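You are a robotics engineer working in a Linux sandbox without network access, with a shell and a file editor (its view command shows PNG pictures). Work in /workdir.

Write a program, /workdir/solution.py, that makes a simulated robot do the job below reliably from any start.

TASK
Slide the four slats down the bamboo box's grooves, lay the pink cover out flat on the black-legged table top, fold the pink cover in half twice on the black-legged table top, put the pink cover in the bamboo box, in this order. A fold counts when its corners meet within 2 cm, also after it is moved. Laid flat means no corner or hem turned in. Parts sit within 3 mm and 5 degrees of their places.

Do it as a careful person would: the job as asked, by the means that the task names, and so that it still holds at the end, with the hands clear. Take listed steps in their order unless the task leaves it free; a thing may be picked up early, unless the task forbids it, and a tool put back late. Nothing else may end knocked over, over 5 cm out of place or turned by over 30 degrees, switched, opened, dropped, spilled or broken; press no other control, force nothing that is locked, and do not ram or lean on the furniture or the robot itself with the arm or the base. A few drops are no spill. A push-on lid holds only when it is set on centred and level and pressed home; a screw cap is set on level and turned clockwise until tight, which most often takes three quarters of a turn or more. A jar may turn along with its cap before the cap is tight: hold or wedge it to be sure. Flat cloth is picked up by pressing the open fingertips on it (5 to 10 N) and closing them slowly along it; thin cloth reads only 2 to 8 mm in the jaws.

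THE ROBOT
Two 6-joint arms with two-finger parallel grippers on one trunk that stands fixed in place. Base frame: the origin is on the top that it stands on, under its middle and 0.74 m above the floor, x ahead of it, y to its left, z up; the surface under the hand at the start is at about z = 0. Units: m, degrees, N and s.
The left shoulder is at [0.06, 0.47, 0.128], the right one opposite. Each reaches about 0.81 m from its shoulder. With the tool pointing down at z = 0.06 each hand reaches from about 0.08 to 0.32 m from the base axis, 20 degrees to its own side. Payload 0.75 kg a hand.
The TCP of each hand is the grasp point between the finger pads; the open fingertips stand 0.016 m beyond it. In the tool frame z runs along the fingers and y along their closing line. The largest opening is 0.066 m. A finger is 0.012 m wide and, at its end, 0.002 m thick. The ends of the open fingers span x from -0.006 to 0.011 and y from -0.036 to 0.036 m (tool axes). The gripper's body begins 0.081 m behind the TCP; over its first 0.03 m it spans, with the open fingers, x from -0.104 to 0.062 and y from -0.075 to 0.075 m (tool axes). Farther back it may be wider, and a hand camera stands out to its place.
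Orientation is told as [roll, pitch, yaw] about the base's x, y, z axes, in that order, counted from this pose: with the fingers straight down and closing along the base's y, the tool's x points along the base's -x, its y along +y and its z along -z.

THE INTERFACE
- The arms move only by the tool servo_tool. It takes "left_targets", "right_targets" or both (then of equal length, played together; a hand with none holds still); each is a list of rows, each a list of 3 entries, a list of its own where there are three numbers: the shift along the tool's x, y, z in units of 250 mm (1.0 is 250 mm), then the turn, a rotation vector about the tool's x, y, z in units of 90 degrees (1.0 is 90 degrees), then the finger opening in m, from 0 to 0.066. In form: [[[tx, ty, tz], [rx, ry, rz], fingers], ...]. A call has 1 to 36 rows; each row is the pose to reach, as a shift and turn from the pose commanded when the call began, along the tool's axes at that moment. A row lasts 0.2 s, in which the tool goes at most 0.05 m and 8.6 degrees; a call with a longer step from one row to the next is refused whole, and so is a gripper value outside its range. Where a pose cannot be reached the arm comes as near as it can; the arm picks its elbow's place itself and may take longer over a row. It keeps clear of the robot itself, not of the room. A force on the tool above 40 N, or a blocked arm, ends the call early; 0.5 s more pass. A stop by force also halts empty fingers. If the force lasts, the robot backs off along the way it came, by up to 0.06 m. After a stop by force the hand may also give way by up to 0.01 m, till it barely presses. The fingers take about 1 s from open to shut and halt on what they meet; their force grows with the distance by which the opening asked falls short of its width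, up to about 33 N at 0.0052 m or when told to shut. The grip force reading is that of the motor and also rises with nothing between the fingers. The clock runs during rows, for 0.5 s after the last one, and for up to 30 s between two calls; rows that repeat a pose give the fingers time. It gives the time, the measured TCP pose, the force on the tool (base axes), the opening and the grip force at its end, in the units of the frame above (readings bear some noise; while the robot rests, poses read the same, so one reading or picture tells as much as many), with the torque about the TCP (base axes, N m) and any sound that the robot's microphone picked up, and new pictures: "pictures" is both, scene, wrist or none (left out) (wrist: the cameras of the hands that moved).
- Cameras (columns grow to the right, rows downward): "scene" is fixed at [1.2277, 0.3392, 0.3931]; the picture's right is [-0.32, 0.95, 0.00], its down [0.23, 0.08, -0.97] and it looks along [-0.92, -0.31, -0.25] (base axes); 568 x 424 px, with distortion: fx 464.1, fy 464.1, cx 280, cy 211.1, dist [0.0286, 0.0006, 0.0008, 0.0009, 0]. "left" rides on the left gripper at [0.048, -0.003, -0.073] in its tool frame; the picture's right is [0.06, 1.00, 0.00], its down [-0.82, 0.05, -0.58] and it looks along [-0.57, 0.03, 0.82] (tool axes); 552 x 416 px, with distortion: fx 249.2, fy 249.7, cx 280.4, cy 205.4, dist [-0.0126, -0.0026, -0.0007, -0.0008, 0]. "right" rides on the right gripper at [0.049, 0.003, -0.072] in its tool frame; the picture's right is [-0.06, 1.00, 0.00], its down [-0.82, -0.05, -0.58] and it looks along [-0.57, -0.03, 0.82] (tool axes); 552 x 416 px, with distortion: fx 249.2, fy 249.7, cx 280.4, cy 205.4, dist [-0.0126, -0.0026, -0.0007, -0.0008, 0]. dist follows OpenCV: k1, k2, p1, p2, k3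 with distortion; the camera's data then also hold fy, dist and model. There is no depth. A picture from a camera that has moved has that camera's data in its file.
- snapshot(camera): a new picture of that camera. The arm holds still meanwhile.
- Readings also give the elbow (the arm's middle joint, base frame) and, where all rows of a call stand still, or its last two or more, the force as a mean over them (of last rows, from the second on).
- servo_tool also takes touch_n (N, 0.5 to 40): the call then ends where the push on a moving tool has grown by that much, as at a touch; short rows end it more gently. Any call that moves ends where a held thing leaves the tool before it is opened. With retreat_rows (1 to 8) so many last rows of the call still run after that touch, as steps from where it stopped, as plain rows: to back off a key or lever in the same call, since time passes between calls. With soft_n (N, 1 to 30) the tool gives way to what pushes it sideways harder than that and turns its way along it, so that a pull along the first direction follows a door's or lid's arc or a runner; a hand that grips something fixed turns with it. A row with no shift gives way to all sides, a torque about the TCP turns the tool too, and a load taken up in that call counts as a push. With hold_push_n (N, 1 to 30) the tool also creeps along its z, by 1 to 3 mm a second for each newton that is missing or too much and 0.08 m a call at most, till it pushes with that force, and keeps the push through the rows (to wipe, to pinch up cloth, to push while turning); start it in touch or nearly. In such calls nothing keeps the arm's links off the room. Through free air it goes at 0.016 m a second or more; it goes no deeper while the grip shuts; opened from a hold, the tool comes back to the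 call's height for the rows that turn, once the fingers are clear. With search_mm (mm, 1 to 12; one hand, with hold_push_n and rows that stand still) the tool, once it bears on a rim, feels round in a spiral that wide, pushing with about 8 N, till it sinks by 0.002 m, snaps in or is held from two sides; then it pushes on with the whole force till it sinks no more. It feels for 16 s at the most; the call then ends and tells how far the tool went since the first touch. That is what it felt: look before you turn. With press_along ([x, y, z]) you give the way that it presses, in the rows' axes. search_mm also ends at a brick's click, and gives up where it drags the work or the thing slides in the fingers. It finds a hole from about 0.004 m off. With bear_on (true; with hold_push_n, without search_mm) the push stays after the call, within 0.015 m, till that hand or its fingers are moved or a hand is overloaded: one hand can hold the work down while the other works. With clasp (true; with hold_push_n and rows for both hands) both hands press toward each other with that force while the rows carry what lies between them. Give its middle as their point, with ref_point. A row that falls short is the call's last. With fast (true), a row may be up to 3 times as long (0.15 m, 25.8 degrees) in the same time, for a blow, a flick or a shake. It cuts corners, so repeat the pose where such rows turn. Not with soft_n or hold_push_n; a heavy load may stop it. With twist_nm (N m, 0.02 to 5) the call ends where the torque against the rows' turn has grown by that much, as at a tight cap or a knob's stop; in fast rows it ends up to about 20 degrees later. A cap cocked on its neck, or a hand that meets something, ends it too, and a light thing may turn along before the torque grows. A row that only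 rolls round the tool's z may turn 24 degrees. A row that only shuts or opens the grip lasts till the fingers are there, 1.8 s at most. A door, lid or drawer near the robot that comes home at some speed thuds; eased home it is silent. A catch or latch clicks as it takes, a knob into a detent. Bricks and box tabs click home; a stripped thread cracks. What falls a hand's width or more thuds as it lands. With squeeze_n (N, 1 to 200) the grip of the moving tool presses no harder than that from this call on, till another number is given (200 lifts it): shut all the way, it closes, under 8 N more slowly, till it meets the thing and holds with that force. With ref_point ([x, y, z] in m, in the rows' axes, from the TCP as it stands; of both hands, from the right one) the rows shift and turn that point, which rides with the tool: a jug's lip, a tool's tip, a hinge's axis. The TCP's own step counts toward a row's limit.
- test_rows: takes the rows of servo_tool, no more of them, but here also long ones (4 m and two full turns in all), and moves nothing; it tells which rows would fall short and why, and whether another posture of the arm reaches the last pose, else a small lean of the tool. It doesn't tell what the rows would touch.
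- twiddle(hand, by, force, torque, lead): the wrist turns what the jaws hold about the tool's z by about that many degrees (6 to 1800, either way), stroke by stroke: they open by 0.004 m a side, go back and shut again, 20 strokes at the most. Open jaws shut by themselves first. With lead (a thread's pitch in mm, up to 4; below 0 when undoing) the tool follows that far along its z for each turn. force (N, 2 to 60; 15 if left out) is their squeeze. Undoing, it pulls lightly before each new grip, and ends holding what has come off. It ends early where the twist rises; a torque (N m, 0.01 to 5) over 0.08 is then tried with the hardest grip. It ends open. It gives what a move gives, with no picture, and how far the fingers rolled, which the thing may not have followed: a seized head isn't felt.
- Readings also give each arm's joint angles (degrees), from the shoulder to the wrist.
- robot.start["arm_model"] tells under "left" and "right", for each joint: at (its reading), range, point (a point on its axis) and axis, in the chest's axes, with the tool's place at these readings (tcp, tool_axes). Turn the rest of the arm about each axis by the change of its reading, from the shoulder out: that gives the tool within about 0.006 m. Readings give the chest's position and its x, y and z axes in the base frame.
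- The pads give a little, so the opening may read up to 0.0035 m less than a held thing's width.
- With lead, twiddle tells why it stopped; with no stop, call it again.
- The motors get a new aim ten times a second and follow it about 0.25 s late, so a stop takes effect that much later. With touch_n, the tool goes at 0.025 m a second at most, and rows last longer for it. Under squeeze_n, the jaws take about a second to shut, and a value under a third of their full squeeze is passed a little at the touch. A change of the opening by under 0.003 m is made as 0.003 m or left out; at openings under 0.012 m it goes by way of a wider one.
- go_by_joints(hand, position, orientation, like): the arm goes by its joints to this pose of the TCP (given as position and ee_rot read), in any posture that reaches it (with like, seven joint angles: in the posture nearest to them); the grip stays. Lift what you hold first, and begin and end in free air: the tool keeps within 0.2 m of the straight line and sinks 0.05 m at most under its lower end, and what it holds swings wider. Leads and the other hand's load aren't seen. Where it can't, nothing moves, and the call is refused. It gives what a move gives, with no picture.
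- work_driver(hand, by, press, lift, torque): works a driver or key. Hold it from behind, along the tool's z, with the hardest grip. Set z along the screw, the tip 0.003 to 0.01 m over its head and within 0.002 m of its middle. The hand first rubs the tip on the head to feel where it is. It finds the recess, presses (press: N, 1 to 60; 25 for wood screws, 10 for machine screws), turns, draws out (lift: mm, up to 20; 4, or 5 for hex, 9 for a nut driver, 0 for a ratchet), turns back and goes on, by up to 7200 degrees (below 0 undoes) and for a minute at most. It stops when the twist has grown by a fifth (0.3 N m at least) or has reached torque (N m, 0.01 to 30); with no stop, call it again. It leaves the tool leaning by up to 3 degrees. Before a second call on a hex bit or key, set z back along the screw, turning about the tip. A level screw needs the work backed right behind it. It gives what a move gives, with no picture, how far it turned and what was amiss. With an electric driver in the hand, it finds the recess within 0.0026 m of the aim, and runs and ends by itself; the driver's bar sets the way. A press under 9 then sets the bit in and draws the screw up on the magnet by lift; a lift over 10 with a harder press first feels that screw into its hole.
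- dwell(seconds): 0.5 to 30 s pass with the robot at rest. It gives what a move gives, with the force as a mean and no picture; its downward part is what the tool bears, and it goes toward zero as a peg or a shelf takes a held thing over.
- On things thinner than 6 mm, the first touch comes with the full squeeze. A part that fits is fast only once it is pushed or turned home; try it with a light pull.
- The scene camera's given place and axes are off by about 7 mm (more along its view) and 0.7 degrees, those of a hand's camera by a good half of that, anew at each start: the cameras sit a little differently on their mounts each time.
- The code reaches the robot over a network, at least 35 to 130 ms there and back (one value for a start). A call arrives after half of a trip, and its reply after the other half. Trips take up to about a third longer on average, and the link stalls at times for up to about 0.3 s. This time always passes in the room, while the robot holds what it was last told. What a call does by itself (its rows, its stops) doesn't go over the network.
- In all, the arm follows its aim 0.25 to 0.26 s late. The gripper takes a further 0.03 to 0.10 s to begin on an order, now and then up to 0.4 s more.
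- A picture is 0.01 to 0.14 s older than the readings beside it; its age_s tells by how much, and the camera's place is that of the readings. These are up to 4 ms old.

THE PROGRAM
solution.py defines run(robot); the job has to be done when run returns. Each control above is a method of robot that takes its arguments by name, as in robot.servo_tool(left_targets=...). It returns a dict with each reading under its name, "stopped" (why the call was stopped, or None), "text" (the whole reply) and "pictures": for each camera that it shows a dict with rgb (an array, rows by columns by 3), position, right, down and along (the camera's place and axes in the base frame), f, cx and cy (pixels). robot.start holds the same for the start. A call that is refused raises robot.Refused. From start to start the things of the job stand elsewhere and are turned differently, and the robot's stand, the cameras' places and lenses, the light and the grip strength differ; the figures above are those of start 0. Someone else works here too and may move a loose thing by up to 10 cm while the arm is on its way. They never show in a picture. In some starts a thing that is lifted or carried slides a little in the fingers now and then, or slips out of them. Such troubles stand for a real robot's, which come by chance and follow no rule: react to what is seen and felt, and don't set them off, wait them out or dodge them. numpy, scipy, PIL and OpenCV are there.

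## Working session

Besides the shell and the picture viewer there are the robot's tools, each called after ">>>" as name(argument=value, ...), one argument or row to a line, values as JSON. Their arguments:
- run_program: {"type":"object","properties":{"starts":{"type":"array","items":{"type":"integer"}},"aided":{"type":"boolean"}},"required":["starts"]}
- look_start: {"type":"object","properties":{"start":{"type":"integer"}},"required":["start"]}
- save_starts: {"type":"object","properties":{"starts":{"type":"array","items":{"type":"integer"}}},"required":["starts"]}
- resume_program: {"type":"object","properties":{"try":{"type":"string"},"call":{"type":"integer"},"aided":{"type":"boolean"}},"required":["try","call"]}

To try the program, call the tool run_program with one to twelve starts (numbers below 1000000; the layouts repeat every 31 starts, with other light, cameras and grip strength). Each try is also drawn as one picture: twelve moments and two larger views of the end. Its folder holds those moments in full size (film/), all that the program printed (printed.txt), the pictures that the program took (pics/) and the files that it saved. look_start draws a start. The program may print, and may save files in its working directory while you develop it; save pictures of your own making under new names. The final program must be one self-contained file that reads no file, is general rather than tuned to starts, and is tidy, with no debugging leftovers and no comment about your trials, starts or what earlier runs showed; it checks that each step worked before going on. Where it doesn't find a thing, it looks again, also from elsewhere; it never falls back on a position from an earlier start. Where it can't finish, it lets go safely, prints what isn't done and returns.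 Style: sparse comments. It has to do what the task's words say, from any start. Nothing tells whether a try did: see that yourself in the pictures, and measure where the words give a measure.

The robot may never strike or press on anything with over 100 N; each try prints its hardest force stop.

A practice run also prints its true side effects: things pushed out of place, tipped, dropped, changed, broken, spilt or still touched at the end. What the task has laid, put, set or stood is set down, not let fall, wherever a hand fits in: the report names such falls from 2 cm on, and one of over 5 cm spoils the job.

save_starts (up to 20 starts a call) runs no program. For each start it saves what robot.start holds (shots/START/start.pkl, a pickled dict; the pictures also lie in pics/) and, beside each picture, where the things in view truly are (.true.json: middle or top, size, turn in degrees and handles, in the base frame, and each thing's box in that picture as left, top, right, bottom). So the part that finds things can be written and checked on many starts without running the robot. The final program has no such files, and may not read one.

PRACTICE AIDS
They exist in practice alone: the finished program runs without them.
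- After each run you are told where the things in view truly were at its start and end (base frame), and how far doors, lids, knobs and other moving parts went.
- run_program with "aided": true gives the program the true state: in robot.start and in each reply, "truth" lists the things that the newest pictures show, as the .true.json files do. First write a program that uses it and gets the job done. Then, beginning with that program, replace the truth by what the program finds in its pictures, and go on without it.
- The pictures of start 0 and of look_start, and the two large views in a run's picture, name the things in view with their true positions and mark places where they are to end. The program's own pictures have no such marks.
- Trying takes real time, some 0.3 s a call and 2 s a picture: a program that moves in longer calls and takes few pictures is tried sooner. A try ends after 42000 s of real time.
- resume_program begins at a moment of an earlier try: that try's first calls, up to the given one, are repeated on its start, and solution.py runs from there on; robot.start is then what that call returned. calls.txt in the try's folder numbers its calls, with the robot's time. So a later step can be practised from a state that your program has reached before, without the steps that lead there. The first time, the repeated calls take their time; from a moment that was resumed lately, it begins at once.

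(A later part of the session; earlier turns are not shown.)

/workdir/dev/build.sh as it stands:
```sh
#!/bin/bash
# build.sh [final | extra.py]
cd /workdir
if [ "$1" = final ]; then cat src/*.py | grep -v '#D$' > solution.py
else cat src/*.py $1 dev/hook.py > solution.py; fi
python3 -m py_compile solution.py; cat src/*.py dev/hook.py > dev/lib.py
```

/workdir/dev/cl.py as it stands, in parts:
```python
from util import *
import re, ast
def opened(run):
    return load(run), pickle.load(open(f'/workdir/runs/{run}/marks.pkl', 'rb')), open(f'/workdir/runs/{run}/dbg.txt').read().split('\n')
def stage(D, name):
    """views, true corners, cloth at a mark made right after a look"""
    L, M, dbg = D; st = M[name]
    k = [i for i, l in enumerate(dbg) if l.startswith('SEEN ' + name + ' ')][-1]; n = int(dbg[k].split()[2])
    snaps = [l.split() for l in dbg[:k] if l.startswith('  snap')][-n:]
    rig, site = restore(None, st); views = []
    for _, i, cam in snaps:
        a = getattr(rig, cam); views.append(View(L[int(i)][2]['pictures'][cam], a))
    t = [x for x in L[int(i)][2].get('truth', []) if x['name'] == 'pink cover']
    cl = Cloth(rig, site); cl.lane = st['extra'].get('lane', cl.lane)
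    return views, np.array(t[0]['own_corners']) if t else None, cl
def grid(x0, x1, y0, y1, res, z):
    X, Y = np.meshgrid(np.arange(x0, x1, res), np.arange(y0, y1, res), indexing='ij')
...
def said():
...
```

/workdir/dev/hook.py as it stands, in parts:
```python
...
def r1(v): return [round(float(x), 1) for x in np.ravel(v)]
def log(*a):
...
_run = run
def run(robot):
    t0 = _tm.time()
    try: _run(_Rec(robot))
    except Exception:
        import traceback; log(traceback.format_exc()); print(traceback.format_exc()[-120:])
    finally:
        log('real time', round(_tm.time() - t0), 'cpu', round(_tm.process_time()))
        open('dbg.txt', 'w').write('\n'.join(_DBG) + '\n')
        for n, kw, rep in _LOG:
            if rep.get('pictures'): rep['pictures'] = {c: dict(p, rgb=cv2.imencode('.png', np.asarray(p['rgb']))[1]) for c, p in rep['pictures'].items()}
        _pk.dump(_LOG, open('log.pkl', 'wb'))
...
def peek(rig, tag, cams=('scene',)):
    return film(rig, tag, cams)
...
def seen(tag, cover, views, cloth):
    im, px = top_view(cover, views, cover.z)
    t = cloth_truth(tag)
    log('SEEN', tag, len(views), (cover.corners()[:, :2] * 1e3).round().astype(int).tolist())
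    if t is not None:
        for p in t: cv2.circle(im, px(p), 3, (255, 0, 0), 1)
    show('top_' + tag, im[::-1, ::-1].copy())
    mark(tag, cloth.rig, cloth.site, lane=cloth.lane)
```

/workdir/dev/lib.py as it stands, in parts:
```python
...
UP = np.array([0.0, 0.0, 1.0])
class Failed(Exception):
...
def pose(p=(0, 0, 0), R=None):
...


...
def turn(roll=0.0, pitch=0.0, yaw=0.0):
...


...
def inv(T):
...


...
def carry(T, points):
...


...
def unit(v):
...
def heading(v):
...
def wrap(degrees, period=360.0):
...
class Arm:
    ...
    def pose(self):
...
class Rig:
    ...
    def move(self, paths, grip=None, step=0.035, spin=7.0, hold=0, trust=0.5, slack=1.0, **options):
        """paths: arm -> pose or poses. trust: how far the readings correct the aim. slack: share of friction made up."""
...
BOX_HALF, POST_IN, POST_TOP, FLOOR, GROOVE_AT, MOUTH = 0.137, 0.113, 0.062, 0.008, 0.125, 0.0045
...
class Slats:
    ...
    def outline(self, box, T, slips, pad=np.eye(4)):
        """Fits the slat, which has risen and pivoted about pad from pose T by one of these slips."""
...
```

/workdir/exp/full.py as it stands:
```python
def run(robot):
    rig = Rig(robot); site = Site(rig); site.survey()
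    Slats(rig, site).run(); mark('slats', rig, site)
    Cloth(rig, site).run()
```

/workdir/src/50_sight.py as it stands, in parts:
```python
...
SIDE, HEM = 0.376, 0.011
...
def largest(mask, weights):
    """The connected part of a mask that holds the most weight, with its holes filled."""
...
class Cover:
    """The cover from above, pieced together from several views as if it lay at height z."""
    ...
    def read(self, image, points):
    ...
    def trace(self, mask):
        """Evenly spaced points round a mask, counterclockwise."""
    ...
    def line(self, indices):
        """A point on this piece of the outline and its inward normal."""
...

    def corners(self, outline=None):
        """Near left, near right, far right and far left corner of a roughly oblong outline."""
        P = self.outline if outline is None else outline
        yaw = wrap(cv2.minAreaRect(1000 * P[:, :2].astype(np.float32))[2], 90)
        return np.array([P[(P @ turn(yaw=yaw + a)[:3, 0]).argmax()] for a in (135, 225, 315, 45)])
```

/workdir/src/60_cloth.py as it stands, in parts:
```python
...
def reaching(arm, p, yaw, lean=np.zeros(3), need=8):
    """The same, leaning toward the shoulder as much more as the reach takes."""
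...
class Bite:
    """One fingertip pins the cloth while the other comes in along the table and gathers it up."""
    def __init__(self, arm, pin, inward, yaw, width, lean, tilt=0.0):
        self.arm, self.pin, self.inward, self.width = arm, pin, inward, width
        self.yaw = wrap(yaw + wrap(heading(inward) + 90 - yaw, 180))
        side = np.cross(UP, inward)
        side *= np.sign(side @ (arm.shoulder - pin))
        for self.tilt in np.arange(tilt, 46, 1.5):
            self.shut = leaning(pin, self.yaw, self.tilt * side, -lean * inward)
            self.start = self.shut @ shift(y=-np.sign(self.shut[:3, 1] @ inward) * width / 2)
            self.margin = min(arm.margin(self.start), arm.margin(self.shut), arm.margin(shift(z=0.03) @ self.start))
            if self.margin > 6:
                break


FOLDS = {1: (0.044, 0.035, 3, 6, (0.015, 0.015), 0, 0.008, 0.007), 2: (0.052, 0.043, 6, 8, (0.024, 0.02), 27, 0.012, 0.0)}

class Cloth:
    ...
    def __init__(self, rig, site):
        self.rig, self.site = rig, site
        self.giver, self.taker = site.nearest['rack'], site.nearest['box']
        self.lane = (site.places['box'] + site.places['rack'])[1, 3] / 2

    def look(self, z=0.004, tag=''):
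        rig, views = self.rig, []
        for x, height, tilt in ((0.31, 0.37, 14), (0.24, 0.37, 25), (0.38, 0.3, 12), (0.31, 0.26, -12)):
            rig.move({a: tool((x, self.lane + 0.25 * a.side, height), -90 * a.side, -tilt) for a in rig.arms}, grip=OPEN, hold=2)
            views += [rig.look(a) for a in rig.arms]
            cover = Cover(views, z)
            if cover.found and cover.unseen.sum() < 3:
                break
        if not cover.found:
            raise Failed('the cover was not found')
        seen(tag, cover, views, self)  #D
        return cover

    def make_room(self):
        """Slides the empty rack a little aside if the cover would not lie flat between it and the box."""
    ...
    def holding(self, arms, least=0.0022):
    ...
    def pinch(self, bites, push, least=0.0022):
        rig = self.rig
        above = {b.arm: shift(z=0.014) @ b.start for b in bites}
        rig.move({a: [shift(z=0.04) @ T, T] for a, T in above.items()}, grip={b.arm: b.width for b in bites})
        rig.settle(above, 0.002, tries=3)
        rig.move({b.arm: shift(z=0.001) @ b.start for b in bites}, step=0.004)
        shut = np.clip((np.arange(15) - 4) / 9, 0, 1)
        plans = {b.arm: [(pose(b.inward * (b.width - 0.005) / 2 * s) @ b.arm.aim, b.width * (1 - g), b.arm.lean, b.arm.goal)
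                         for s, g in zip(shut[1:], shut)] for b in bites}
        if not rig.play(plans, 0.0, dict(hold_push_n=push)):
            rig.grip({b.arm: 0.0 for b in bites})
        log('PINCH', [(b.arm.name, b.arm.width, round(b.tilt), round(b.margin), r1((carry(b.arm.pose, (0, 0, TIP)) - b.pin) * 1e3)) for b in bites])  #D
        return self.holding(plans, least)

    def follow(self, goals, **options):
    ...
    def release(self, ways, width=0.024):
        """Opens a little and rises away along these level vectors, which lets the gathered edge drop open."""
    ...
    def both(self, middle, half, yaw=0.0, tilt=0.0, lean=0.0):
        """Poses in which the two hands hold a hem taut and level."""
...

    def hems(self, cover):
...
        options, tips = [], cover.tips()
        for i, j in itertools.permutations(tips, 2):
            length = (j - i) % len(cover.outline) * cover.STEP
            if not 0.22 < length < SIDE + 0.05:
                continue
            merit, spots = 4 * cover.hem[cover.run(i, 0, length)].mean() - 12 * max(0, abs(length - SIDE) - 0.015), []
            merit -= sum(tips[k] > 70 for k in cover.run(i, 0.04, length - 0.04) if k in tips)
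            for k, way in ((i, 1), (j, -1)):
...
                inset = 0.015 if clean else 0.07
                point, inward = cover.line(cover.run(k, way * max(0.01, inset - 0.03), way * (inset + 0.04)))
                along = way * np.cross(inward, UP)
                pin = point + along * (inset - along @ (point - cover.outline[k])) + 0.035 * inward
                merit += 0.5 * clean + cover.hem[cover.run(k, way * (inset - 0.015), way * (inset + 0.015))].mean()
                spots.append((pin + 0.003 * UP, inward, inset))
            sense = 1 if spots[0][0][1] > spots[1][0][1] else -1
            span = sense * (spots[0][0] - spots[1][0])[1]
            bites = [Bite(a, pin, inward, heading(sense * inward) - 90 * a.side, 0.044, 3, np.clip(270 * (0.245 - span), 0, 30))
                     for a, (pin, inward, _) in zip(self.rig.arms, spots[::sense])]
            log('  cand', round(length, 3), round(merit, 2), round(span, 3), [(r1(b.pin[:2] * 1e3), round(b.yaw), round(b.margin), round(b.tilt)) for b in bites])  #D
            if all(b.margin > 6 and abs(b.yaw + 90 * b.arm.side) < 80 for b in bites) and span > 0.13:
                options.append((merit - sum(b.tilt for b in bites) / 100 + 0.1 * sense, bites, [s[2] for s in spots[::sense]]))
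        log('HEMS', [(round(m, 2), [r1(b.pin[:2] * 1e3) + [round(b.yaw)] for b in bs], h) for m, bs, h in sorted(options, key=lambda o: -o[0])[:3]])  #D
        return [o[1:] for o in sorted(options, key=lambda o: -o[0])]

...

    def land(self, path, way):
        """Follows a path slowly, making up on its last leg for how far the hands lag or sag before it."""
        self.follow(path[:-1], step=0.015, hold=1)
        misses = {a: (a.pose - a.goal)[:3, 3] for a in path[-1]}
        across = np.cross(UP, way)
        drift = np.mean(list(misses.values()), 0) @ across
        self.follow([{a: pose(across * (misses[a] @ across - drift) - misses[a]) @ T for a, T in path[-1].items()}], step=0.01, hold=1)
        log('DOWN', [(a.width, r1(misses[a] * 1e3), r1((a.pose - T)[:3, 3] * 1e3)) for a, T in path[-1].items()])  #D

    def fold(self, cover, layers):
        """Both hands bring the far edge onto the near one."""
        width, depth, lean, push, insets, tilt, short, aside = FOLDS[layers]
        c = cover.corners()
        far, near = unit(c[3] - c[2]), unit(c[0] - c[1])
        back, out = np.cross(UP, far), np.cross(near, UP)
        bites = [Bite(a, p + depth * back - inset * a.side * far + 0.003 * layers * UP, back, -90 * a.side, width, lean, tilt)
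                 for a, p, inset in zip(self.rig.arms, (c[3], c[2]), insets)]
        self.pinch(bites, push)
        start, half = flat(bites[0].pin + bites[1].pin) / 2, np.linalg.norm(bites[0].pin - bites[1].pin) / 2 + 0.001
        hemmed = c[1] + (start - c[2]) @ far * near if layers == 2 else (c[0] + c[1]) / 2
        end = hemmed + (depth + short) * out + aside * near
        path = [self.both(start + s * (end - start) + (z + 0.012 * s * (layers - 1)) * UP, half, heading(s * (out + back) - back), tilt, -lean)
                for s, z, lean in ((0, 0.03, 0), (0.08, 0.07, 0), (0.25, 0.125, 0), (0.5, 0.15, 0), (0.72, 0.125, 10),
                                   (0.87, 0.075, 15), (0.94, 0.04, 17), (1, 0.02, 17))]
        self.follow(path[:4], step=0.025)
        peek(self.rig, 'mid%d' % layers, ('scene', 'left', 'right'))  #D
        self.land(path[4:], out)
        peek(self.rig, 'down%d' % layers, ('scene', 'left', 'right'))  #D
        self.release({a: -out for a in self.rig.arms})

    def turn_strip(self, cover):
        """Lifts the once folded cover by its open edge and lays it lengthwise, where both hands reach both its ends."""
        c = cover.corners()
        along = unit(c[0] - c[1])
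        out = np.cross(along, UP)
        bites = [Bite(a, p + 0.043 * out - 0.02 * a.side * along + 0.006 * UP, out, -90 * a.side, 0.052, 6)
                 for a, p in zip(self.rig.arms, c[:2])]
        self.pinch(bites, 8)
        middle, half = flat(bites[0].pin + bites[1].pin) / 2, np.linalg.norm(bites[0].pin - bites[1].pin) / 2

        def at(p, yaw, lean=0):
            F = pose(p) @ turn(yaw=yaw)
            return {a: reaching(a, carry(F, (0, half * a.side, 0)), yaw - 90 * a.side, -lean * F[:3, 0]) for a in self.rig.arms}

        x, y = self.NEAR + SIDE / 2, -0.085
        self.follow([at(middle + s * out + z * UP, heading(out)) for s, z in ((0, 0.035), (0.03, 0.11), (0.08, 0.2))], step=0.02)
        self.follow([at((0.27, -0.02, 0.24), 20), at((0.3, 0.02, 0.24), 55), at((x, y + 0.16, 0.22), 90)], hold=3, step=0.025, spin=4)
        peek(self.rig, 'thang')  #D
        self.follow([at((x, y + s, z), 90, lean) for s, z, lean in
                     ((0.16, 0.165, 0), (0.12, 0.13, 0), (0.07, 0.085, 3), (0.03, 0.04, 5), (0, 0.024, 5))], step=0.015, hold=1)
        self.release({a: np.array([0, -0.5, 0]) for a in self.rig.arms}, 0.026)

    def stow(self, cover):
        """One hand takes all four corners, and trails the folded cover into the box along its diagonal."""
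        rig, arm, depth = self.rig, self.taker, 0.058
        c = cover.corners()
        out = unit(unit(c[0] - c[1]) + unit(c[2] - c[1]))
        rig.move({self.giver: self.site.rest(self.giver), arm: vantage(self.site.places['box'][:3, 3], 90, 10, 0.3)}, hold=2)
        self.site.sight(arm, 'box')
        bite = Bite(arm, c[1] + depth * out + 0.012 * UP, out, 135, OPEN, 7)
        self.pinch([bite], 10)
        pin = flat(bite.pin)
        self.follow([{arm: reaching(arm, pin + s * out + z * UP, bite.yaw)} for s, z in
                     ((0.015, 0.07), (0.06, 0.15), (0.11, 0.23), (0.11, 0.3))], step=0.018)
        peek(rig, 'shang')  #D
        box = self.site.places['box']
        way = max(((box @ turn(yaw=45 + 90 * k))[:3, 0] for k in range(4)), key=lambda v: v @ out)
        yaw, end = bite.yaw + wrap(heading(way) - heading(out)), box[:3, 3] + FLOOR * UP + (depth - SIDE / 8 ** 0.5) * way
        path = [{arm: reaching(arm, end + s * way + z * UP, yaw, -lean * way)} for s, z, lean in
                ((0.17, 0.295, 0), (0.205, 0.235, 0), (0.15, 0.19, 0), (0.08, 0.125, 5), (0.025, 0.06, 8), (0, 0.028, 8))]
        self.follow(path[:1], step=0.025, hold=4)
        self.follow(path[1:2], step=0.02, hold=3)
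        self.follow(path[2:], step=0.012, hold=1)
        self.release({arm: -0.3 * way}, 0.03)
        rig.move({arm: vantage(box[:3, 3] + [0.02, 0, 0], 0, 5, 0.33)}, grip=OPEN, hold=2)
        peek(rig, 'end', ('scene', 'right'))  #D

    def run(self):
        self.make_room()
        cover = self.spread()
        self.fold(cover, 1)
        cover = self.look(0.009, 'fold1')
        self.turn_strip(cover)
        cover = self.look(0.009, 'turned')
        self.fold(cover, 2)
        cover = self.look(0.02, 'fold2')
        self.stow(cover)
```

View /tmp/a.png

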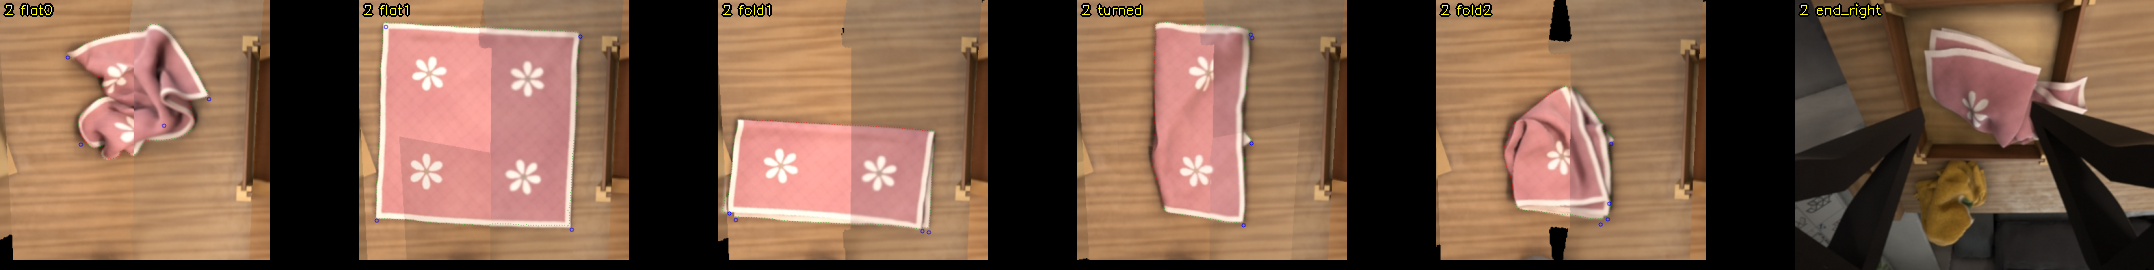

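```bash
cd /workdir && python3 - <<'E'
s=open('src/50_sight.py').read()
i=s.index("    def corners(")
s=s[:i]+'''    def corners(self, outline=None):
        """Near left, near right, far right and far left corner of the oblong that holds all layers."""
        P = self.outline if outline is None else outline
        yaw = wrap(cv2.minAreaRect(1000 * self.outline[:, :2].astype(np.float32))[2], 90)
        corners = []
        for k in range(4):
            F = turn(yaw=yaw + 90 * k + 90)
            local = carry(inv(F), P)
            near = local[np.linalg.norm(local - local[local.sum(1).argmax()], axis=1) < 0.045]
            corners.append(carry(F, np.percentile(near, 90, axis=0)))
        return np.array(corners)

    def face(self):
        """The corners of the top layer's pink, inside its hem."""
        return self.corners(self.trace(largest(self.pink, self.mask)))

    def rim(self, point, inward):
        """The outermost place of the outline in line with this point."""
        d = self.outline - point
        d = d[(np.abs(d @ np.cross(UP, inward)) < 0.012) & (np.abs(d @ inward) < 0.03)]
        return point + inward * ((d @ inward).min() + 0.001 if len(d) else 0.0)
'''
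open('src/50_sight.py','w').write(s)

s=open('src/60_cloth.py').read()
s=s.replace("((0.31, 0.37, 14),","((0.31, 0.37, 16),")
a=s.index("    def hems("); b=s.index("    def land(")
s=s[:a]+'''    def hems(self, cover, layered):
        """Pairs of bites near the two ends of one hem, the most promising first, with their distances from the corners."""
        width, depth, lean, height = (0.03, 0.042, 0, 0.01) if layered else (0.044, 0.035, 3, 0.003)
        options, tips = [], cover.tips()
        for i, j in itertools.permutations(tips, 2):
            length = (j - i) % len(cover.outline) * cover.STEP
            if not 0.16 < length < SIDE + 0.08:
                continue
            merit = 4 * cover.hem[cover.run(i, 0, length)].mean() - 12 * max(0, abs(length - SIDE) - 0.015)
            merit -= sum(tips[k] > 70 for k in cover.run(i, 0.04, length - 0.04) if k in tips)
            spots = []
            for k, way in ((i, 1), (j, -1)):
                clean = 65 < tips[k] < 110 and cover.hem[cover.run(k, -0.03, 0.03)].mean() > 0.9
                inset = 0.015 + 0.015 * layered if clean else 0.07
                point, inward = cover.line(cover.run(k, way * max(0.01, inset - 0.03), way * (inset + 0.04)))
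                along = way * np.cross(inward, UP)
                pin = point + along * (inset - along @ (point - cover.outline[k])) + depth * inward + height * UP
                merit += 0.5 * clean + cover.hem[cover.run(k, way * (inset - 0.015), way * (inset + 0.015))].mean()
                spots.append((pin, inward, inset))
            for sense in (1, -1):
                left, right = spots[::sense]
                span = left[0] - right[0]
                tilt = np.clip(270 * (0.245 - np.linalg.norm(span)), 0, 30)
                if np.linalg.norm(span) > 0.13 and unit(span)[1] > -0.2:
                    bites = [Bite(a, pin, inward, heading(sense * inward) - 90 * a.side, width, lean, tilt)
                             for a, (pin, inward, _) in zip(self.rig.arms, (left, right))]
                    if all(b.margin > 6 and self.roomy(b) for b in bites):
                        cost = sum(b.tilt for b in bites) / 100 - unit(span)[1] - 0.1 * sense - merit
                        options.append((cost, bites, (left[2], right[2])))
        options.sort(key=lambda o: o[0])
        log('HEMS', [(round(-m, 2), [r1(b.pin[:2] * 1e3) + [round(b.yaw)] for b in bs], h) for m, bs, h in options[:3]])  #D
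        return [o[1:] for o in options]

    def roomy(self, bite):
        """Whether the open fingers keep off the box and the robot's trunk."""
        points = carry(bite.start, [(0, y * (bite.width / 2 + 0.025), 0) for y in (-1, 1)])
        inside = np.abs(carry(inv(self.site.places['box']), points)[:, :2]).max(1) < BOX_HALF + 0.008
        return not inside.any() and np.linalg.norm(bite.pin[:2]) > 0.12

    def lay(self, bites, insets):
        """Hangs the cover up by one hem and trails it out along the lane."""
        y, half = self.lane + 0.7 * (insets[1] - insets[0]), (SIDE - sum(insets)) / 2
        self.follow([{b.arm: reaching(b.arm, b.pin + 0.045 * UP, b.yaw, b.tilt * b.side) for b in bites}], step=0.02)
        x = (bites[0].pin[0] + bites[1].pin[0]) / 2
        self.follow([self.both((0.4 * x + 0.07, y, 0.23), half - 0.002, 0, 20), self.both((0.08, y, 0.37), half, 0, 32)], hold=3, step=0.03)
        peek(self.rig, 'hang')  #D
        path = [self.both((x, y, z), half, 0, tilt, lean) for x, z, tilt, lean in
                ((0.12, 0.345, 30, 0), (0.22, 0.27, 25, 0), (0.34, 0.15, 12, 3), (0.44, 0.05, 3, 3), (0.49, 0.016, 0, 3))]
        self.follow(path[:2], step=0.025)
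        self.follow(path[2:], step=0.02, hold=1)
        log('LAID', [(a.width, r1((a.pose - a.goal)[:3, 3] * 1e3)) for a in self.rig.arms])  #D
        self.release({a: np.array([0.5, 0, 0]) for a in self.rig.arms}, 0.03)

    def is_flat(self, cover):
        c = cover.corners()
        edges = np.roll(c, -1, 0) - c
        sides = np.linalg.norm(edges, axis=1)
        dent = (np.cross(edges[:, None] / sides[:, None, None], cover.outline - c[:, None])[..., 2]).min(0).max()
        distances = np.linalg.norm(cover.outline[:, None] - c, axis=2)
        turned_in = (cover.read(cover.white, cover.outline + 0.028 * cover.inward) > 0.5) & (distances.min(1) > 0.03)
        log('FLAT', r1(sides * 1e3), round(cover.area / SIDE ** 2, 3), r1(dent * 1e3), r1(distances.min(0).max() * 1e3), int((~cover.hem).sum()), int(turned_in.sum()), r1(heading(edges[1] - edges[3])))  #D
        return (sides.min() > SIDE - 0.014 and cover.area > 0.965 * SIDE ** 2 and dent < 0.013
                and distances.min(0).max() < 0.008 and (~cover.hem).sum() < 10 and turned_in.sum() < 4)

    def spread(self):
        for attempt in range(5):
            cover = self.look(tag='flat%d' % self.lays)
            if self.is_flat(cover):
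                return cover
            bites, insets = self.hems(cover, self.lays > 0 and cover.area < 0.65 * SIDE ** 2)[0]
            if self.pinch(bites, 6):
                self.lay(bites, insets)
                self.lays += 1
        raise Failed('the cover could not be laid flat')

'''+s[b:]
s=s.replace("""        side = np.cross(UP, inward)
        side *= np.sign(side @ (arm.shoulder - pin))
""","""        self.side = np.cross(UP, inward) * np.sign(np.cross(UP, inward) @ (arm.shoulder - pin))
""").replace("self.tilt * side, -lean","self.tilt * self.side, -lean")
s=s.replace("""[1, 3] / 2

""","""[1, 3] / 2
        self.lays = 0

""",1)
s=s.replace("""        return self.holding(plans, least)
""","""        if self.holding(plans, least):
            return True
        rig.move({b.arm: pose(0.012 * UP - 0.005 * b.inward) @ b.arm.goal for b in bites}, step=0.01, trust=0)
        self.release({b.arm: -b.inward for b in bites})
        return False
""")
s=s.replace("bites = [Bite(a, p + depth * back - inset * a.side * far + 0.003 * layers * UP, back, -90 * a.side, width, lean, tilt)","bites = [Bite(a, cover.rim(p - inset * a.side * far, back) + depth * back + 0.003 * layers * UP, back, -90 * a.side, width, lean, tilt)")
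s=s.replace("""        self.pinch(bites, push)
""","""        if not self.pinch(bites, push, (0.0022, 0.0055)[layers - 1]):
            return False
""")
s=s.replace("""        self.release({a: -out for a in self.rig.arms})
""","""        self.release({a: -out for a in self.rig.arms})
        return True
""")
s=s.replace("bites = [Bite(a, p + 0.043 * out - 0.02 * a.side * along + 0.006 * UP, out, -90 * a.side, 0.052, 6)","bites = [Bite(a, cover.rim(p - 0.024 * a.side * along, out) + 0.043 * out + 0.006 * UP, out, -90 * a.side, 0.054, 6)")
s=s.replace("""        self.pinch(bites, 8)
""","""        if not self.pinch(bites, 8, 0.0055):
            return False
""")
s=s.replace("""        self.release({a: np.array([0, -0.5, 0]) for a in self.rig.arms}, 0.026)
""","""        self.release({a: np.array([0, -0.5, 0]) for a in self.rig.arms}, 0.026)
        return True
""")
s=s.replace("""        self.pinch([bite], 10)
""","""        if not self.pinch([bite], 10, 0.0095):
            return False
""")
s=s.replace("""        peek(rig, 'end', ('scene', 'right'))  #D
""","""        peek(rig, 'end', ('scene', 'right'))  #D
        return True
""")
s=s.replace("0, 0.008, 0.007), 2: (0.052, 0.043, 6, 8, (0.024, 0.02), 27, 0.012, 0.0)}","0, 0.003, 0.004), 2: (0.054, 0.043, 6, 8, (0.024, 0.022), 27, 0.010, 0.0)}")
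i=s.index("    def run(")
s=s[:i]+'''    def run(self):
        self.make_room()
        cover = self.spread()
        for step, z, tag in ((lambda c: self.fold(c, 1), 0.004, 'flat'), (self.turn_strip, 0.009, 'fold1'), (lambda c: self.fold(c, 2), 0.009, 'turned'), (self.stow, 0.018, 'fold2')):
            for k in range(3):
                cover = cover or self.look(z, tag)
                done, cover = step(cover), None
                if done:
                    break
            else:
                raise Failed(tag)
'''
open('src/60_cloth.py','w').write(s)
h=open('dev/hook.py').read()
h=h.replace("(cover.corners()[:, :2] * 1e3).round().astype(int).tolist())","(cover.corners()[:, :2] * 1e3).round().astype(int).tolist(), (cover.face()[:, :2] * 1e3).round().astype(int).tolist())")
open('dev/hook.py','w').write(h)
E
dev/build.sh exp/full.py; cd dev; cat > t34.py <<'E'
from cl import *
D=opened('038_start2')
for st in ('flat0','flat1','fold1','turned','fold2'):
    vs,t,cl=stage(D,st); c=Cover(vs,0.004 if 'flat' in st else 0.009); print(st,r1(c.corners()[:,:2]*1e3),r1(c.face()[:,:2]*1e3)); cl.hems(c,'flat' not in st); cl.is_flat(c); said()
E
python3 t34.py
```

```text
flat0 [244.2, 20.4, 366.7, -194.2, 523.4, -111.1, 462.0, 79.3] [249.5, 4.7, 322.5, -169.6, 507.2, -107.9, 453.7, 65.5]
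HEMS [((6.92), [[451.3, 5.6, -75], [373.7, -154.0, 28]], (0.07, 0.015)), ((4.62), [[451.3, 5.6, -75], [414.0, -162.1, -39]], (0.07, 0.07)), ((3.99), [[307.4, -42.3, -61], [396.6, -150.5, 133]], (0.07, 0.015))]
FLAT [247.2, 177.3, 200.0, 225.7] 0.316 [51.2] [17.2] 100 30 [20.8]
flat1 [139.2, 178.2, 124.5, -194.5, 498.1, -215.5, 516.5, 163.0] [151.7, 165.4, 133.3, -185.2, 485.6, -201.8, 503.0, 150.5]
HEMS [((8.1), [[173.6, 160.3, -92], [161.2, -179.8, 90]], (0.015, 0.015)), ((7.9), [[480.2, 146.9, -92], [463.7, -196.8, 87]], (0.015, 0.015))]
FLAT [373.0, 374.1, 378.9, 377.6] 1.008 [3.2] [4.2] 0 0 [-2.7]
fold1 [143.8, 200.1, 118.3, -196.8, 307.9, -207.8, 331.2, 175.9] [163.4, 177.9, 133.1, -171.7, 309.3, -193.2, 330.4, 162.3]
HEMS [((7.9), [[186.4, 163.7, -102], [163.0, -168.1, 83]], (0.03, 0.03)), ((1.14), [[284.8, 103.0, -93], [271.5, -133.1, 85]], (0.07, 0.07))]
FLAT [397.8, 189.9, 384.4, 189.0] 0.522 [8.4] [8.2] 142 0 [-5.3]
turned [148.0, 50.5, 130.7, -113.7, 508.9, -124.0, 517.2, 58.4] [161.1, 53.7, 144.7, -100.7, 493.3, -109.7, 504.4, 58.7]
HEMS [((7.13), [[164.7, -72.0, -2], [472.2, -80.4, 178]], (0.03, 0.03)), ((6.24), [[470.2, -12.9, -91], [316.3, -70.3, 5]], (0.07, 0.03)), ((4.96), [[316.3, -70.3, 5], [472.2, -80.4, 178]], (0.03, 0.03))]
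FLAT [165.1, 378.3, 182.6, 369.3] 0.462 [9.6] [12.5] 138 10 [-0.2]
fold2 [151.4, 58.2, 132.7, -118.5, 390.0, -86.1, 357.2, 61.7] [173.3, 60.0, 172.3, -97.3, 385.5, -50.4, 356.6, 61.9]
HEMS [((4.93), [[186.0, -28.8, -98], [316.4, -55.6, -145]], (0.07, 0.07))]
FLAT [177.7, 259.3, 151.4, 205.9] 0.277 [23.2] [29.7] 109 80 [4.4]
```

>>> run_program(
  starts=[31,32,34,36,38,40,44,47],
  aided=true,
)

```text
start 31: the program ran to its end; ended at 697 s after 376 calls; force stops 0; side effects: none; picture: runs/039_start31/film.png
truly, at the start (base frame, m): side slat middle [0.304, 0.346, 0.034], turned -12.0 degrees; side slat middle [0.293, 0.298, 0.034], turned -12.0 degrees; side slat middle [0.282, 0.249, 0.034], turned -12.0 degrees; side slat middle [0.271, 0.2, 0.034], turned -12.0 degrees; pink cover middle [0.355, -0.059, 0.021], its own corners [[0.281, 0.054, 0.04], [0.318, -0.106, 0.003], [0.369, -0.193, 0.003], [0.449, 0.079, 0.01]], 32% lying open; bamboo box top [0.305, -0.4, 0.009], turned 0.0 degrees; bamboo box middle [0.305, -0.4, 0.031], turned -90.0 degrees; slat insert middle [0.288, 0.273, 0.012], turned -102.0 degrees; yellow t-shirt middle [0.594, -0.5, 0.035], its own corners (two of the hem, then the upper outer ends) [[0.513, -0.495, 0.002], [0.589, -0.477, 0.001], [0.61, -0.598, 0.001], [0.533, -0.427, 0.003]], the middle of its top edge [0.686, -0.552, 0.002], 17% lying open
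truly, at the end (base frame, m): side slat middle [0.295, -0.28, 0.035], turned -178.0 degrees; side slat middle [0.423, -0.401, 0.035], turned -88.0 degrees; side slat middle [0.173, -0.408, 0.035], turned -89.0 degrees; side slat middle [0.302, -0.53, 0.035], turned -179.0 degrees; pink cover middle [0.215, -0.03, 0.013], its own corners [[0.13, -0.12, 0.003], [0.289, 0.021, 0.036], [0.122, -0.126, 0.015], [0.12, -0.133, 0.009]], 27% lying open; black-legged table top top [0.29, -0.05, 0.0], turned -90.0 degrees; bamboo box top [0.298, -0.405, 0.009], turned 2.0 degrees; slat insert middle [0.289, 0.3, 0.012], turned -102.0 degrees; bamboo box middle [0.298, -0.405, 0.031], turned -88.0 degrees
run()
    ~~~~~~~~~~~~~~~~~~~~^^
  File "solution.py", line 1340, in run
    raise Failed(tag)
<run_path>.Failed: fold2

start 32: the program ran to its end; ended at 699 s after 386 calls; force stops 0; side effects: none; picture: runs/039_start32/film.png
truly, at the start (base frame, m): side slat middle [0.386, 0.354, 0.034], turned -4.0 degrees; side slat middle [0.383, 0.304, 0.034], turned -4.0 degrees; side slat middle [0.379, 0.254, 0.034], turned -4.0 degrees; side slat middle [0.376, 0.204, 0.034], turned -4.0 degrees; pink cover middle [0.355, -0.059, 0.021], its own corners [[0.281, 0.054, 0.04], [0.318, -0.106, 0.003], [0.369, -0.193, 0.003], [0.449, 0.079, 0.01]], 32% lying open; black-legged table top top [0.29, -0.05, 0.0], turned -90.0 degrees; bamboo box top [0.305, -0.4, 0.009], turned 0.0 degrees; slat insert middle [0.381, 0.279, 0.012], turned -94.0 degrees; bamboo box middle [0.305, -0.4, 0.031], turned -90.0 degrees; yellow t-shirt middle [0.594, -0.5, 0.035], its own corners (two of the hem, then the upper outer ends) [[0.513, -0.495, 0.002], [0.589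, -0.477, 0.001], [0.61, -0.598, 0.001], [0.533, -0.427, 0.003]], the middle of its top edge [0.686, -0.552, 0.002], 17% lying open
truly, at the end (base frame, m): side slat middle [0.304, -0.281, 0.035], turned -179.0 degrees; side slat middle [0.181, -0.408, 0.035], turned -89.0 degrees; side slat middle [0.43, -0.406, 0.035], turned -89.0 degrees; side slat middle [0.307, -0.532, 0.035], turned -179.0 degrees; pink cover middle [0.225, -0.038, 0.012], its own corners [[0.134, -0.138, 0.015], [0.141, -0.136, 0.021], [0.164, -0.123, 0.026], [0.135, -0.134, 0.003]], 27% lying open; black-legged table top top [0.29, -0.05, 0.0], turned -90.0 degrees; bamboo box top [0.305, -0.407, 0.009], turned 1.0 degrees; slat insert middle [0.381, 0.28, 0.012], turned -94.0 degrees; bamboo box middle [0.305, -0.407, 0.031], turned -89.0 degrees
run()
    ~~~~~~~~~~~~~~~~~~~~^^
  File "solution.py", line 1340, in run
    raise Failed(tag)
<run_path>.Failed: fold2

start 34: the program ran to its end; ended at 663 s after 338 calls; force stops 0; side effects: none; picture: runs/039_start34/film.png
truly, at the start (base frame, m): side slat middle [0.319, 0.346, 0.034], turned -3.0 degrees; side slat middle [0.317, 0.296, 0.034], turned -3.0 degrees; side slat middle [0.314, 0.246, 0.034], turned -3.0 degrees; side slat middle [0.312, 0.196, 0.034], turned -3.0 degrees; pink cover middle [0.355, -0.059, 0.021], its own corners [[0.281, 0.054, 0.04], [0.318, -0.106, 0.003], [0.369, -0.193, 0.003], [0.449, 0.079, 0.01]], 32% lying open; black-legged table top top [0.29, -0.05, 0.0], turned -90.0 degrees; bamboo box top [0.305, -0.4, 0.009], turned 0.0 degrees; slat insert middle [0.316, 0.271, 0.012], turned -93.0 degrees; bamboo box middle [0.305, -0.4, 0.031], turned -90.0 degrees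; yellow t-shirt middle [0.594, -0.5, 0.035], its own corners (two of the hem, then the upper outer ends) [[0.513, -0.495, 0.002], [0.589, -0.477, 0.001], [0.61, -0.598, 0.001], [0.533, -0.427, 0.003]], the middle of its top edge [0.686, -0.552, 0.002], 17% lying open
truly, at the end (base frame, m): side slat middle [0.301, -0.288, 0.035], turned 180.0 degrees; side slat middle [0.425, -0.415, 0.035], turned -90.0 degrees; side slat middle [0.175, -0.412, 0.035], turned -90.0 degrees; side slat middle [0.299, -0.539, 0.035], turned 180.0 degrees; pink cover middle [0.219, -0.04, 0.012], its own corners [[0.127, -0.128, 0.014], [0.127, -0.13, 0.021], [0.142, -0.135, 0.027], [0.132, -0.122, 0.006]], 26% lying open; black-legged table top top [0.29, -0.05, 0.0], turned -90.0 degrees; bamboo box top [0.3, -0.413, 0.009], turned 0.0 degrees; slat insert middle [0.316, 0.272, 0.012], turned -93.0 degrees; bamboo box middle [0.3, -0.413, 0.031], turned -90.0 degrees
run()
    ~~~~~~~~~~~~~~~~~~~~^^
  File "solution.py", line 1340, in run
    raise Failed(tag)
<run_path>.Failed: fold2

start 36: the program ran to its end; ended at 758 s after 393 calls; force stops 0; side effects: none; picture: runs/039_start36/film.png
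truly, at the start (base frame, m): side slat middle [0.361, 0.353, 0.034], turned -9.0 degrees; side slat middle [0.353, 0.304, 0.034], turned -9.0 degrees; side slat middle [0.344, 0.254, 0.034], turned -9.0 degrees; side slat middle [0.336, 0.205, 0.034], turned -9.0 degrees; pink cover middle [0.355, -0.059, 0.021], its own corners [[0.281, 0.054, 0.04], [0.318, -0.106, 0.003], [0.369, -0.193, 0.003], [0.449, 0.079, 0.01]], 32% lying open; bamboo box top [0.305, -0.4, 0.009], turned 0.0 degrees; bamboo box middle [0.305, -0.4, 0.031], turned -90.0 degrees; yellow t-shirt middle [0.594, -0.5, 0.035], its own corners (two of the hem, then the upper outer ends) [[0.513, -0.495, 0.002], [0.589, -0.477, 0.001], [0.61, -0.598, 0.001], [0.533, -0.427, 0.003]], the middle of its top edge [0.686, -0.552, 0.002], 17% lying open; slat insert middle [0.348, 0.279, 0.012], turned -99.0 degrees
truly, at the end (base frame, m): side slat middle [0.313, -0.272, 0.035], turned 179.0 degrees; side slat middle [0.433, -0.4, 0.035], turned -92.0 degrees; side slat middle [0.184, -0.393, 0.035], turned -92.0 degrees; side slat middle [0.305, -0.521, 0.035], turned 179.0 degrees; pink cover middle [0.225, -0.033, 0.012], its own corners [[0.147, -0.125, 0.004], [0.152, -0.131, 0.026], [0.138, -0.127, 0.016], [0.141, -0.126, 0.01]], 26% lying open; black-legged table top top [0.29, -0.05, 0.0], turned -90.0 degrees; bamboo box top [0.309, -0.396, 0.009], turned -2.0 degrees; slat insert middle [0.349, 0.299, 0.012], turned -99.0 degrees; bamboo box middle [0.309, -0.396, 0.031], turned -92.0 degrees
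run()
    ~~~~~~~~~~~~~~~~~~~~^^
  File "solution.py", line 1340, in run
    raise Failed(tag)
<run_path>.Failed: fold2

start 38: the program ran to its end; ended at 701 s after 383 calls; force stops 0; side effects: none; picture: runs/039_start38/film.png
truly, at the start (base frame, m): side slat middle [0.324, 0.357, 0.034], turned -5.0 degrees; side slat middle [0.32, 0.308, 0.034], turned -5.0 degrees; side slat middle [0.316, 0.258, 0.034], turned -5.0 degrees; side slat middle [0.312, 0.208, 0.034], turned -5.0 degrees; pink cover middle [0.355, -0.059, 0.021], its own corners [[0.281, 0.054, 0.04], [0.318, -0.106, 0.003], [0.369, -0.193, 0.003], [0.449, 0.079, 0.01]], 32% lying open; bamboo box top [0.305, -0.4, 0.009], turned 0.0 degrees; slat insert middle [0.318, 0.283, 0.012], turned -95.0 degrees; bamboo box middle [0.305, -0.4, 0.031], turned -90.0 degrees; yellow t-shirt middle [0.594, -0.5, 0.035], its own corners (two of the hem, then the upper outer ends) [[0.513, -0.495, 0.002], [0.589, -0.477, 0.001], [0.61, -0.598, 0.001], [0.533, -0.427, 0.003]], the middle of its top edge [0.686, -0.552, 0.002], 17% lying open
truly, at the end (base frame, m): side slat middle [0.317, -0.276, 0.035], turned 178.0 degrees; side slat middle [0.19, -0.397, 0.035], turned -92.0 degrees; side slat middle [0.439, -0.404, 0.035], turned -92.0 degrees; side slat middle [0.31, -0.526, 0.035], turned 178.0 degrees; pink cover middle [0.22, -0.042, 0.012], its own corners [[0.135, -0.129, 0.005], [0.145, -0.129, 0.03], [0.132, -0.135, 0.017], [0.125, -0.13, 0.013]], 26% lying open; black-legged table top top [0.29, -0.05, 0.0], turned -90.0 degrees; bamboo box top [0.314, -0.401, 0.009], turned -2.0 degrees; slat insert middle [0.318, 0.283, 0.012], turned -95.0 degrees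; bamboo box middle [0.314, -0.401, 0.031], turned -92.0 degrees
run()
    ~~~~~~~~~~~~~~~~~~~~^^
  File "solution.py", line 1340, in run
    raise Failed(tag)
<run_path>.Failed: fold2

start 40: the program ran to its end; ended at 74 s after 50 calls; force stops 0; side effects: none; picture: runs/039_start40/film.png
truly, at the start (base frame, m): side slat middle [0.268, 0.339, 0.034], turned 24.0 degrees; side slat middle [0.289, 0.293, 0.034], turned 24.0 degrees; side slat middle [0.309, 0.248, 0.034], turned 24.0 degrees; side slat middle [0.33, 0.202, 0.034], turned 24.0 degrees; pink cover middle [0.355, -0.059, 0.021], its own corners [[0.281, 0.054, 0.04], [0.318, -0.106, 0.003], [0.369, -0.193, 0.003], [0.449, 0.079, 0.01]], 32% lying open; bamboo box top [0.305, -0.4, 0.009], turned 0.0 degrees; slat insert middle [0.299, 0.271, 0.012], turned -66.0 degrees; bamboo box middle [0.305, -0.4, 0.031], turned -90.0 degrees; yellow t-shirt middle [0.594, -0.5, 0.035], its own corners (two of the hem, then the upper outer ends) [[0.513, -0.495, 0.002], [0.589, -0.477, 0.001], [0.61, -0.598, 0.001], [0.533, -0.427, 0.003]], the middle of its top edge [0.686, -0.552, 0.002], 17% lying open
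truly, at the end (base frame, m): side slat middle [0.268, 0.339, 0.034], turned 24.0 degrees; side slat middle [0.289, 0.293, 0.034], turned 24.0 degrees; side slat middle [0.309, 0.248, 0.034], turned 24.0 degrees; side slat middle [0.236, -0.01, 0.011], turned 78.0 degrees; pink cover middle [0.357, -0.059, 0.019], its own corners [[0.291, 0.096, 0.004], [0.322, -0.112, 0.007], [0.369, -0.194, 0.003], [0.449, 0.079, 0.01]], 34% lying open; bamboo box top [0.305, -0.4, 0.009], turned 0.0 degrees; bamboo box middle [0.305, -0.4, 0.031], turned -90.0 degrees; slat insert middle [0.299, 0.271, 0.012], turned -66.0 degrees; yellow t-shirt middle [0.594, -0.5, 0.035], its own corners (two of the hem, then the upper outer ends) [[0.513, -0.495, 0.002], [0.589, -0.477, 0.001], [0.61, -0.598, 0.001], [0.533, -0.427, 0.003]], the middle of its top edge [0.686, -0.552, 0.002], 17% lying open
eep
    raise Failed('a slat slipped from the %s hand' % arm.name)
<run_path>.Failed: a slat slipped from the left hand

start 44: the program ran to its end; ended at 703 s after 363 calls; force stops 0; side effects: none; picture: runs/039_start44/film.png
truly, at the start (base frame, m): side slat middle [0.368, 0.353, 0.034], turned -1.0 degrees; side slat middle [0.367, 0.303, 0.034], turned -1.0 degrees; side slat middle [0.367, 0.253, 0.034], turned -1.0 degrees; side slat middle [0.366, 0.203, 0.034], turned -1.0 degrees; pink cover middle [0.355, -0.059, 0.021], its own corners [[0.281, 0.054, 0.04], [0.318, -0.106, 0.003], [0.369, -0.193, 0.003], [0.449, 0.079, 0.01]], 32% lying open; bamboo box top [0.305, -0.4, 0.009], turned 0.0 degrees; slat insert middle [0.367, 0.278, 0.012], turned -91.0 degrees; bamboo box middle [0.305, -0.4, 0.031], turned -90.0 degrees; yellow t-shirt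 middle [0.594, -0.5, 0.035], its own corners (two of the hem, then the upper outer ends) [[0.513, -0.495, 0.002], [0.589, -0.477, 0.001], [0.61, -0.598, 0.001], [0.533, -0.427, 0.003]], the middle of its top edge [0.686, -0.552, 0.002], 17% lying open
truly, at the end (base frame, m): side slat middle [0.321, -0.287, 0.035], turned 178.0 degrees; side slat middle [0.442, -0.416, 0.035], turned -92.0 degrees; side slat middle [0.191, -0.408, 0.035], turned -92.0 degrees; side slat middle [0.313, -0.537, 0.035], turned 178.0 degrees; pink cover middle [0.219, -0.039, 0.012], its own corners [[0.134, -0.126, 0.005], [0.142, -0.137, 0.027], [0.133, -0.129, 0.017], [0.128, -0.127, 0.011]], 26% lying open; black-legged table top top [0.29, -0.05, 0.0], turned -90.0 degrees; bamboo box top [0.316, -0.412, 0.009], turned -2.0 degrees; slat insert middle [0.367, 0.278, 0.012], turned -91.0 degrees; bamboo box middle [0.316, -0.412, 0.031], turned -92.0 degrees
run()
    ~~~~~~~~~~~~~~~~~~~~^^
  File "solution.py", line 1340, in run
    raise Failed(tag)
<run_path>.Failed: fold2

start 47: the program ran to its end; ended at 873 s after 441 calls; force stops 0; side effects: cb floor was pushed out of place; picture: runs/039_start47/film.png
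truly, at the start (base frame, m): side slat middle [0.27, 0.353, 0.034], turned 3.0 degrees; side slat middle [0.273, 0.303, 0.034], turned 3.0 degrees; side slat middle [0.276, 0.253, 0.034], turned 3.0 degrees; side slat middle [0.278, 0.203, 0.034], turned 3.0 degrees; pink cover middle [0.355, -0.059, 0.021], its own corners [[0.281, 0.054, 0.04], [0.318, -0.106, 0.003], [0.369, -0.193, 0.003], [0.449, 0.079, 0.01]], 32% lying open; bamboo box top [0.305, -0.4, 0.009], turned 0.0 degrees; bamboo box middle [0.305, -0.4, 0.031], turned -90.0 degrees; yellow t-shirt middle [0.594, -0.5, 0.035], its own corners (two of the hem, then the upper outer ends) [[0.513, -0.495, 0.002], [0.589, -0.477, 0.001], [0.61, -0.598, 0.001], [0.533, -0.427, 0.003]], the middle of its top edge [0.686, -0.552, 0.002], 17% lying open; slat insert middle [0.274, 0.278, 0.012], turned -87.0 degrees
truly, at the end (base frame, m): side slat middle [0.332, -0.324, 0.035], turned 178.0 degrees; side slat middle [0.203, -0.444, 0.035], turned -92.0 degrees; side slat middle [0.453, -0.453, 0.035], turned -92.0 degrees; side slat middle [0.322, -0.574, 0.035], turned 178.0 degrees; pink cover middle [0.21, -0.044, 0.012], its own corners [[0.128, -0.133, 0.006], [0.141, -0.145, 0.029], [0.119, -0.134, 0.018], [0.122, -0.131, 0.012]], 27% lying open; black-legged table top top [0.29, -0.05, 0.0], turned -90.0 degrees; bamboo box top [0.327, -0.449, 0.009], turned -2.0 degrees; slat insert middle [0.274, 0.279, 0.012], turned -87.0 degrees; bamboo box middle [0.327, -0.449, 0.031], turned -92.0 degrees
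run()
    ~~~~~~~~~~~~~~~~~~~~^^
  File "solution.py", line 1340, in run
    raise Failed(tag)
<run_path>.Failed: fold2
```

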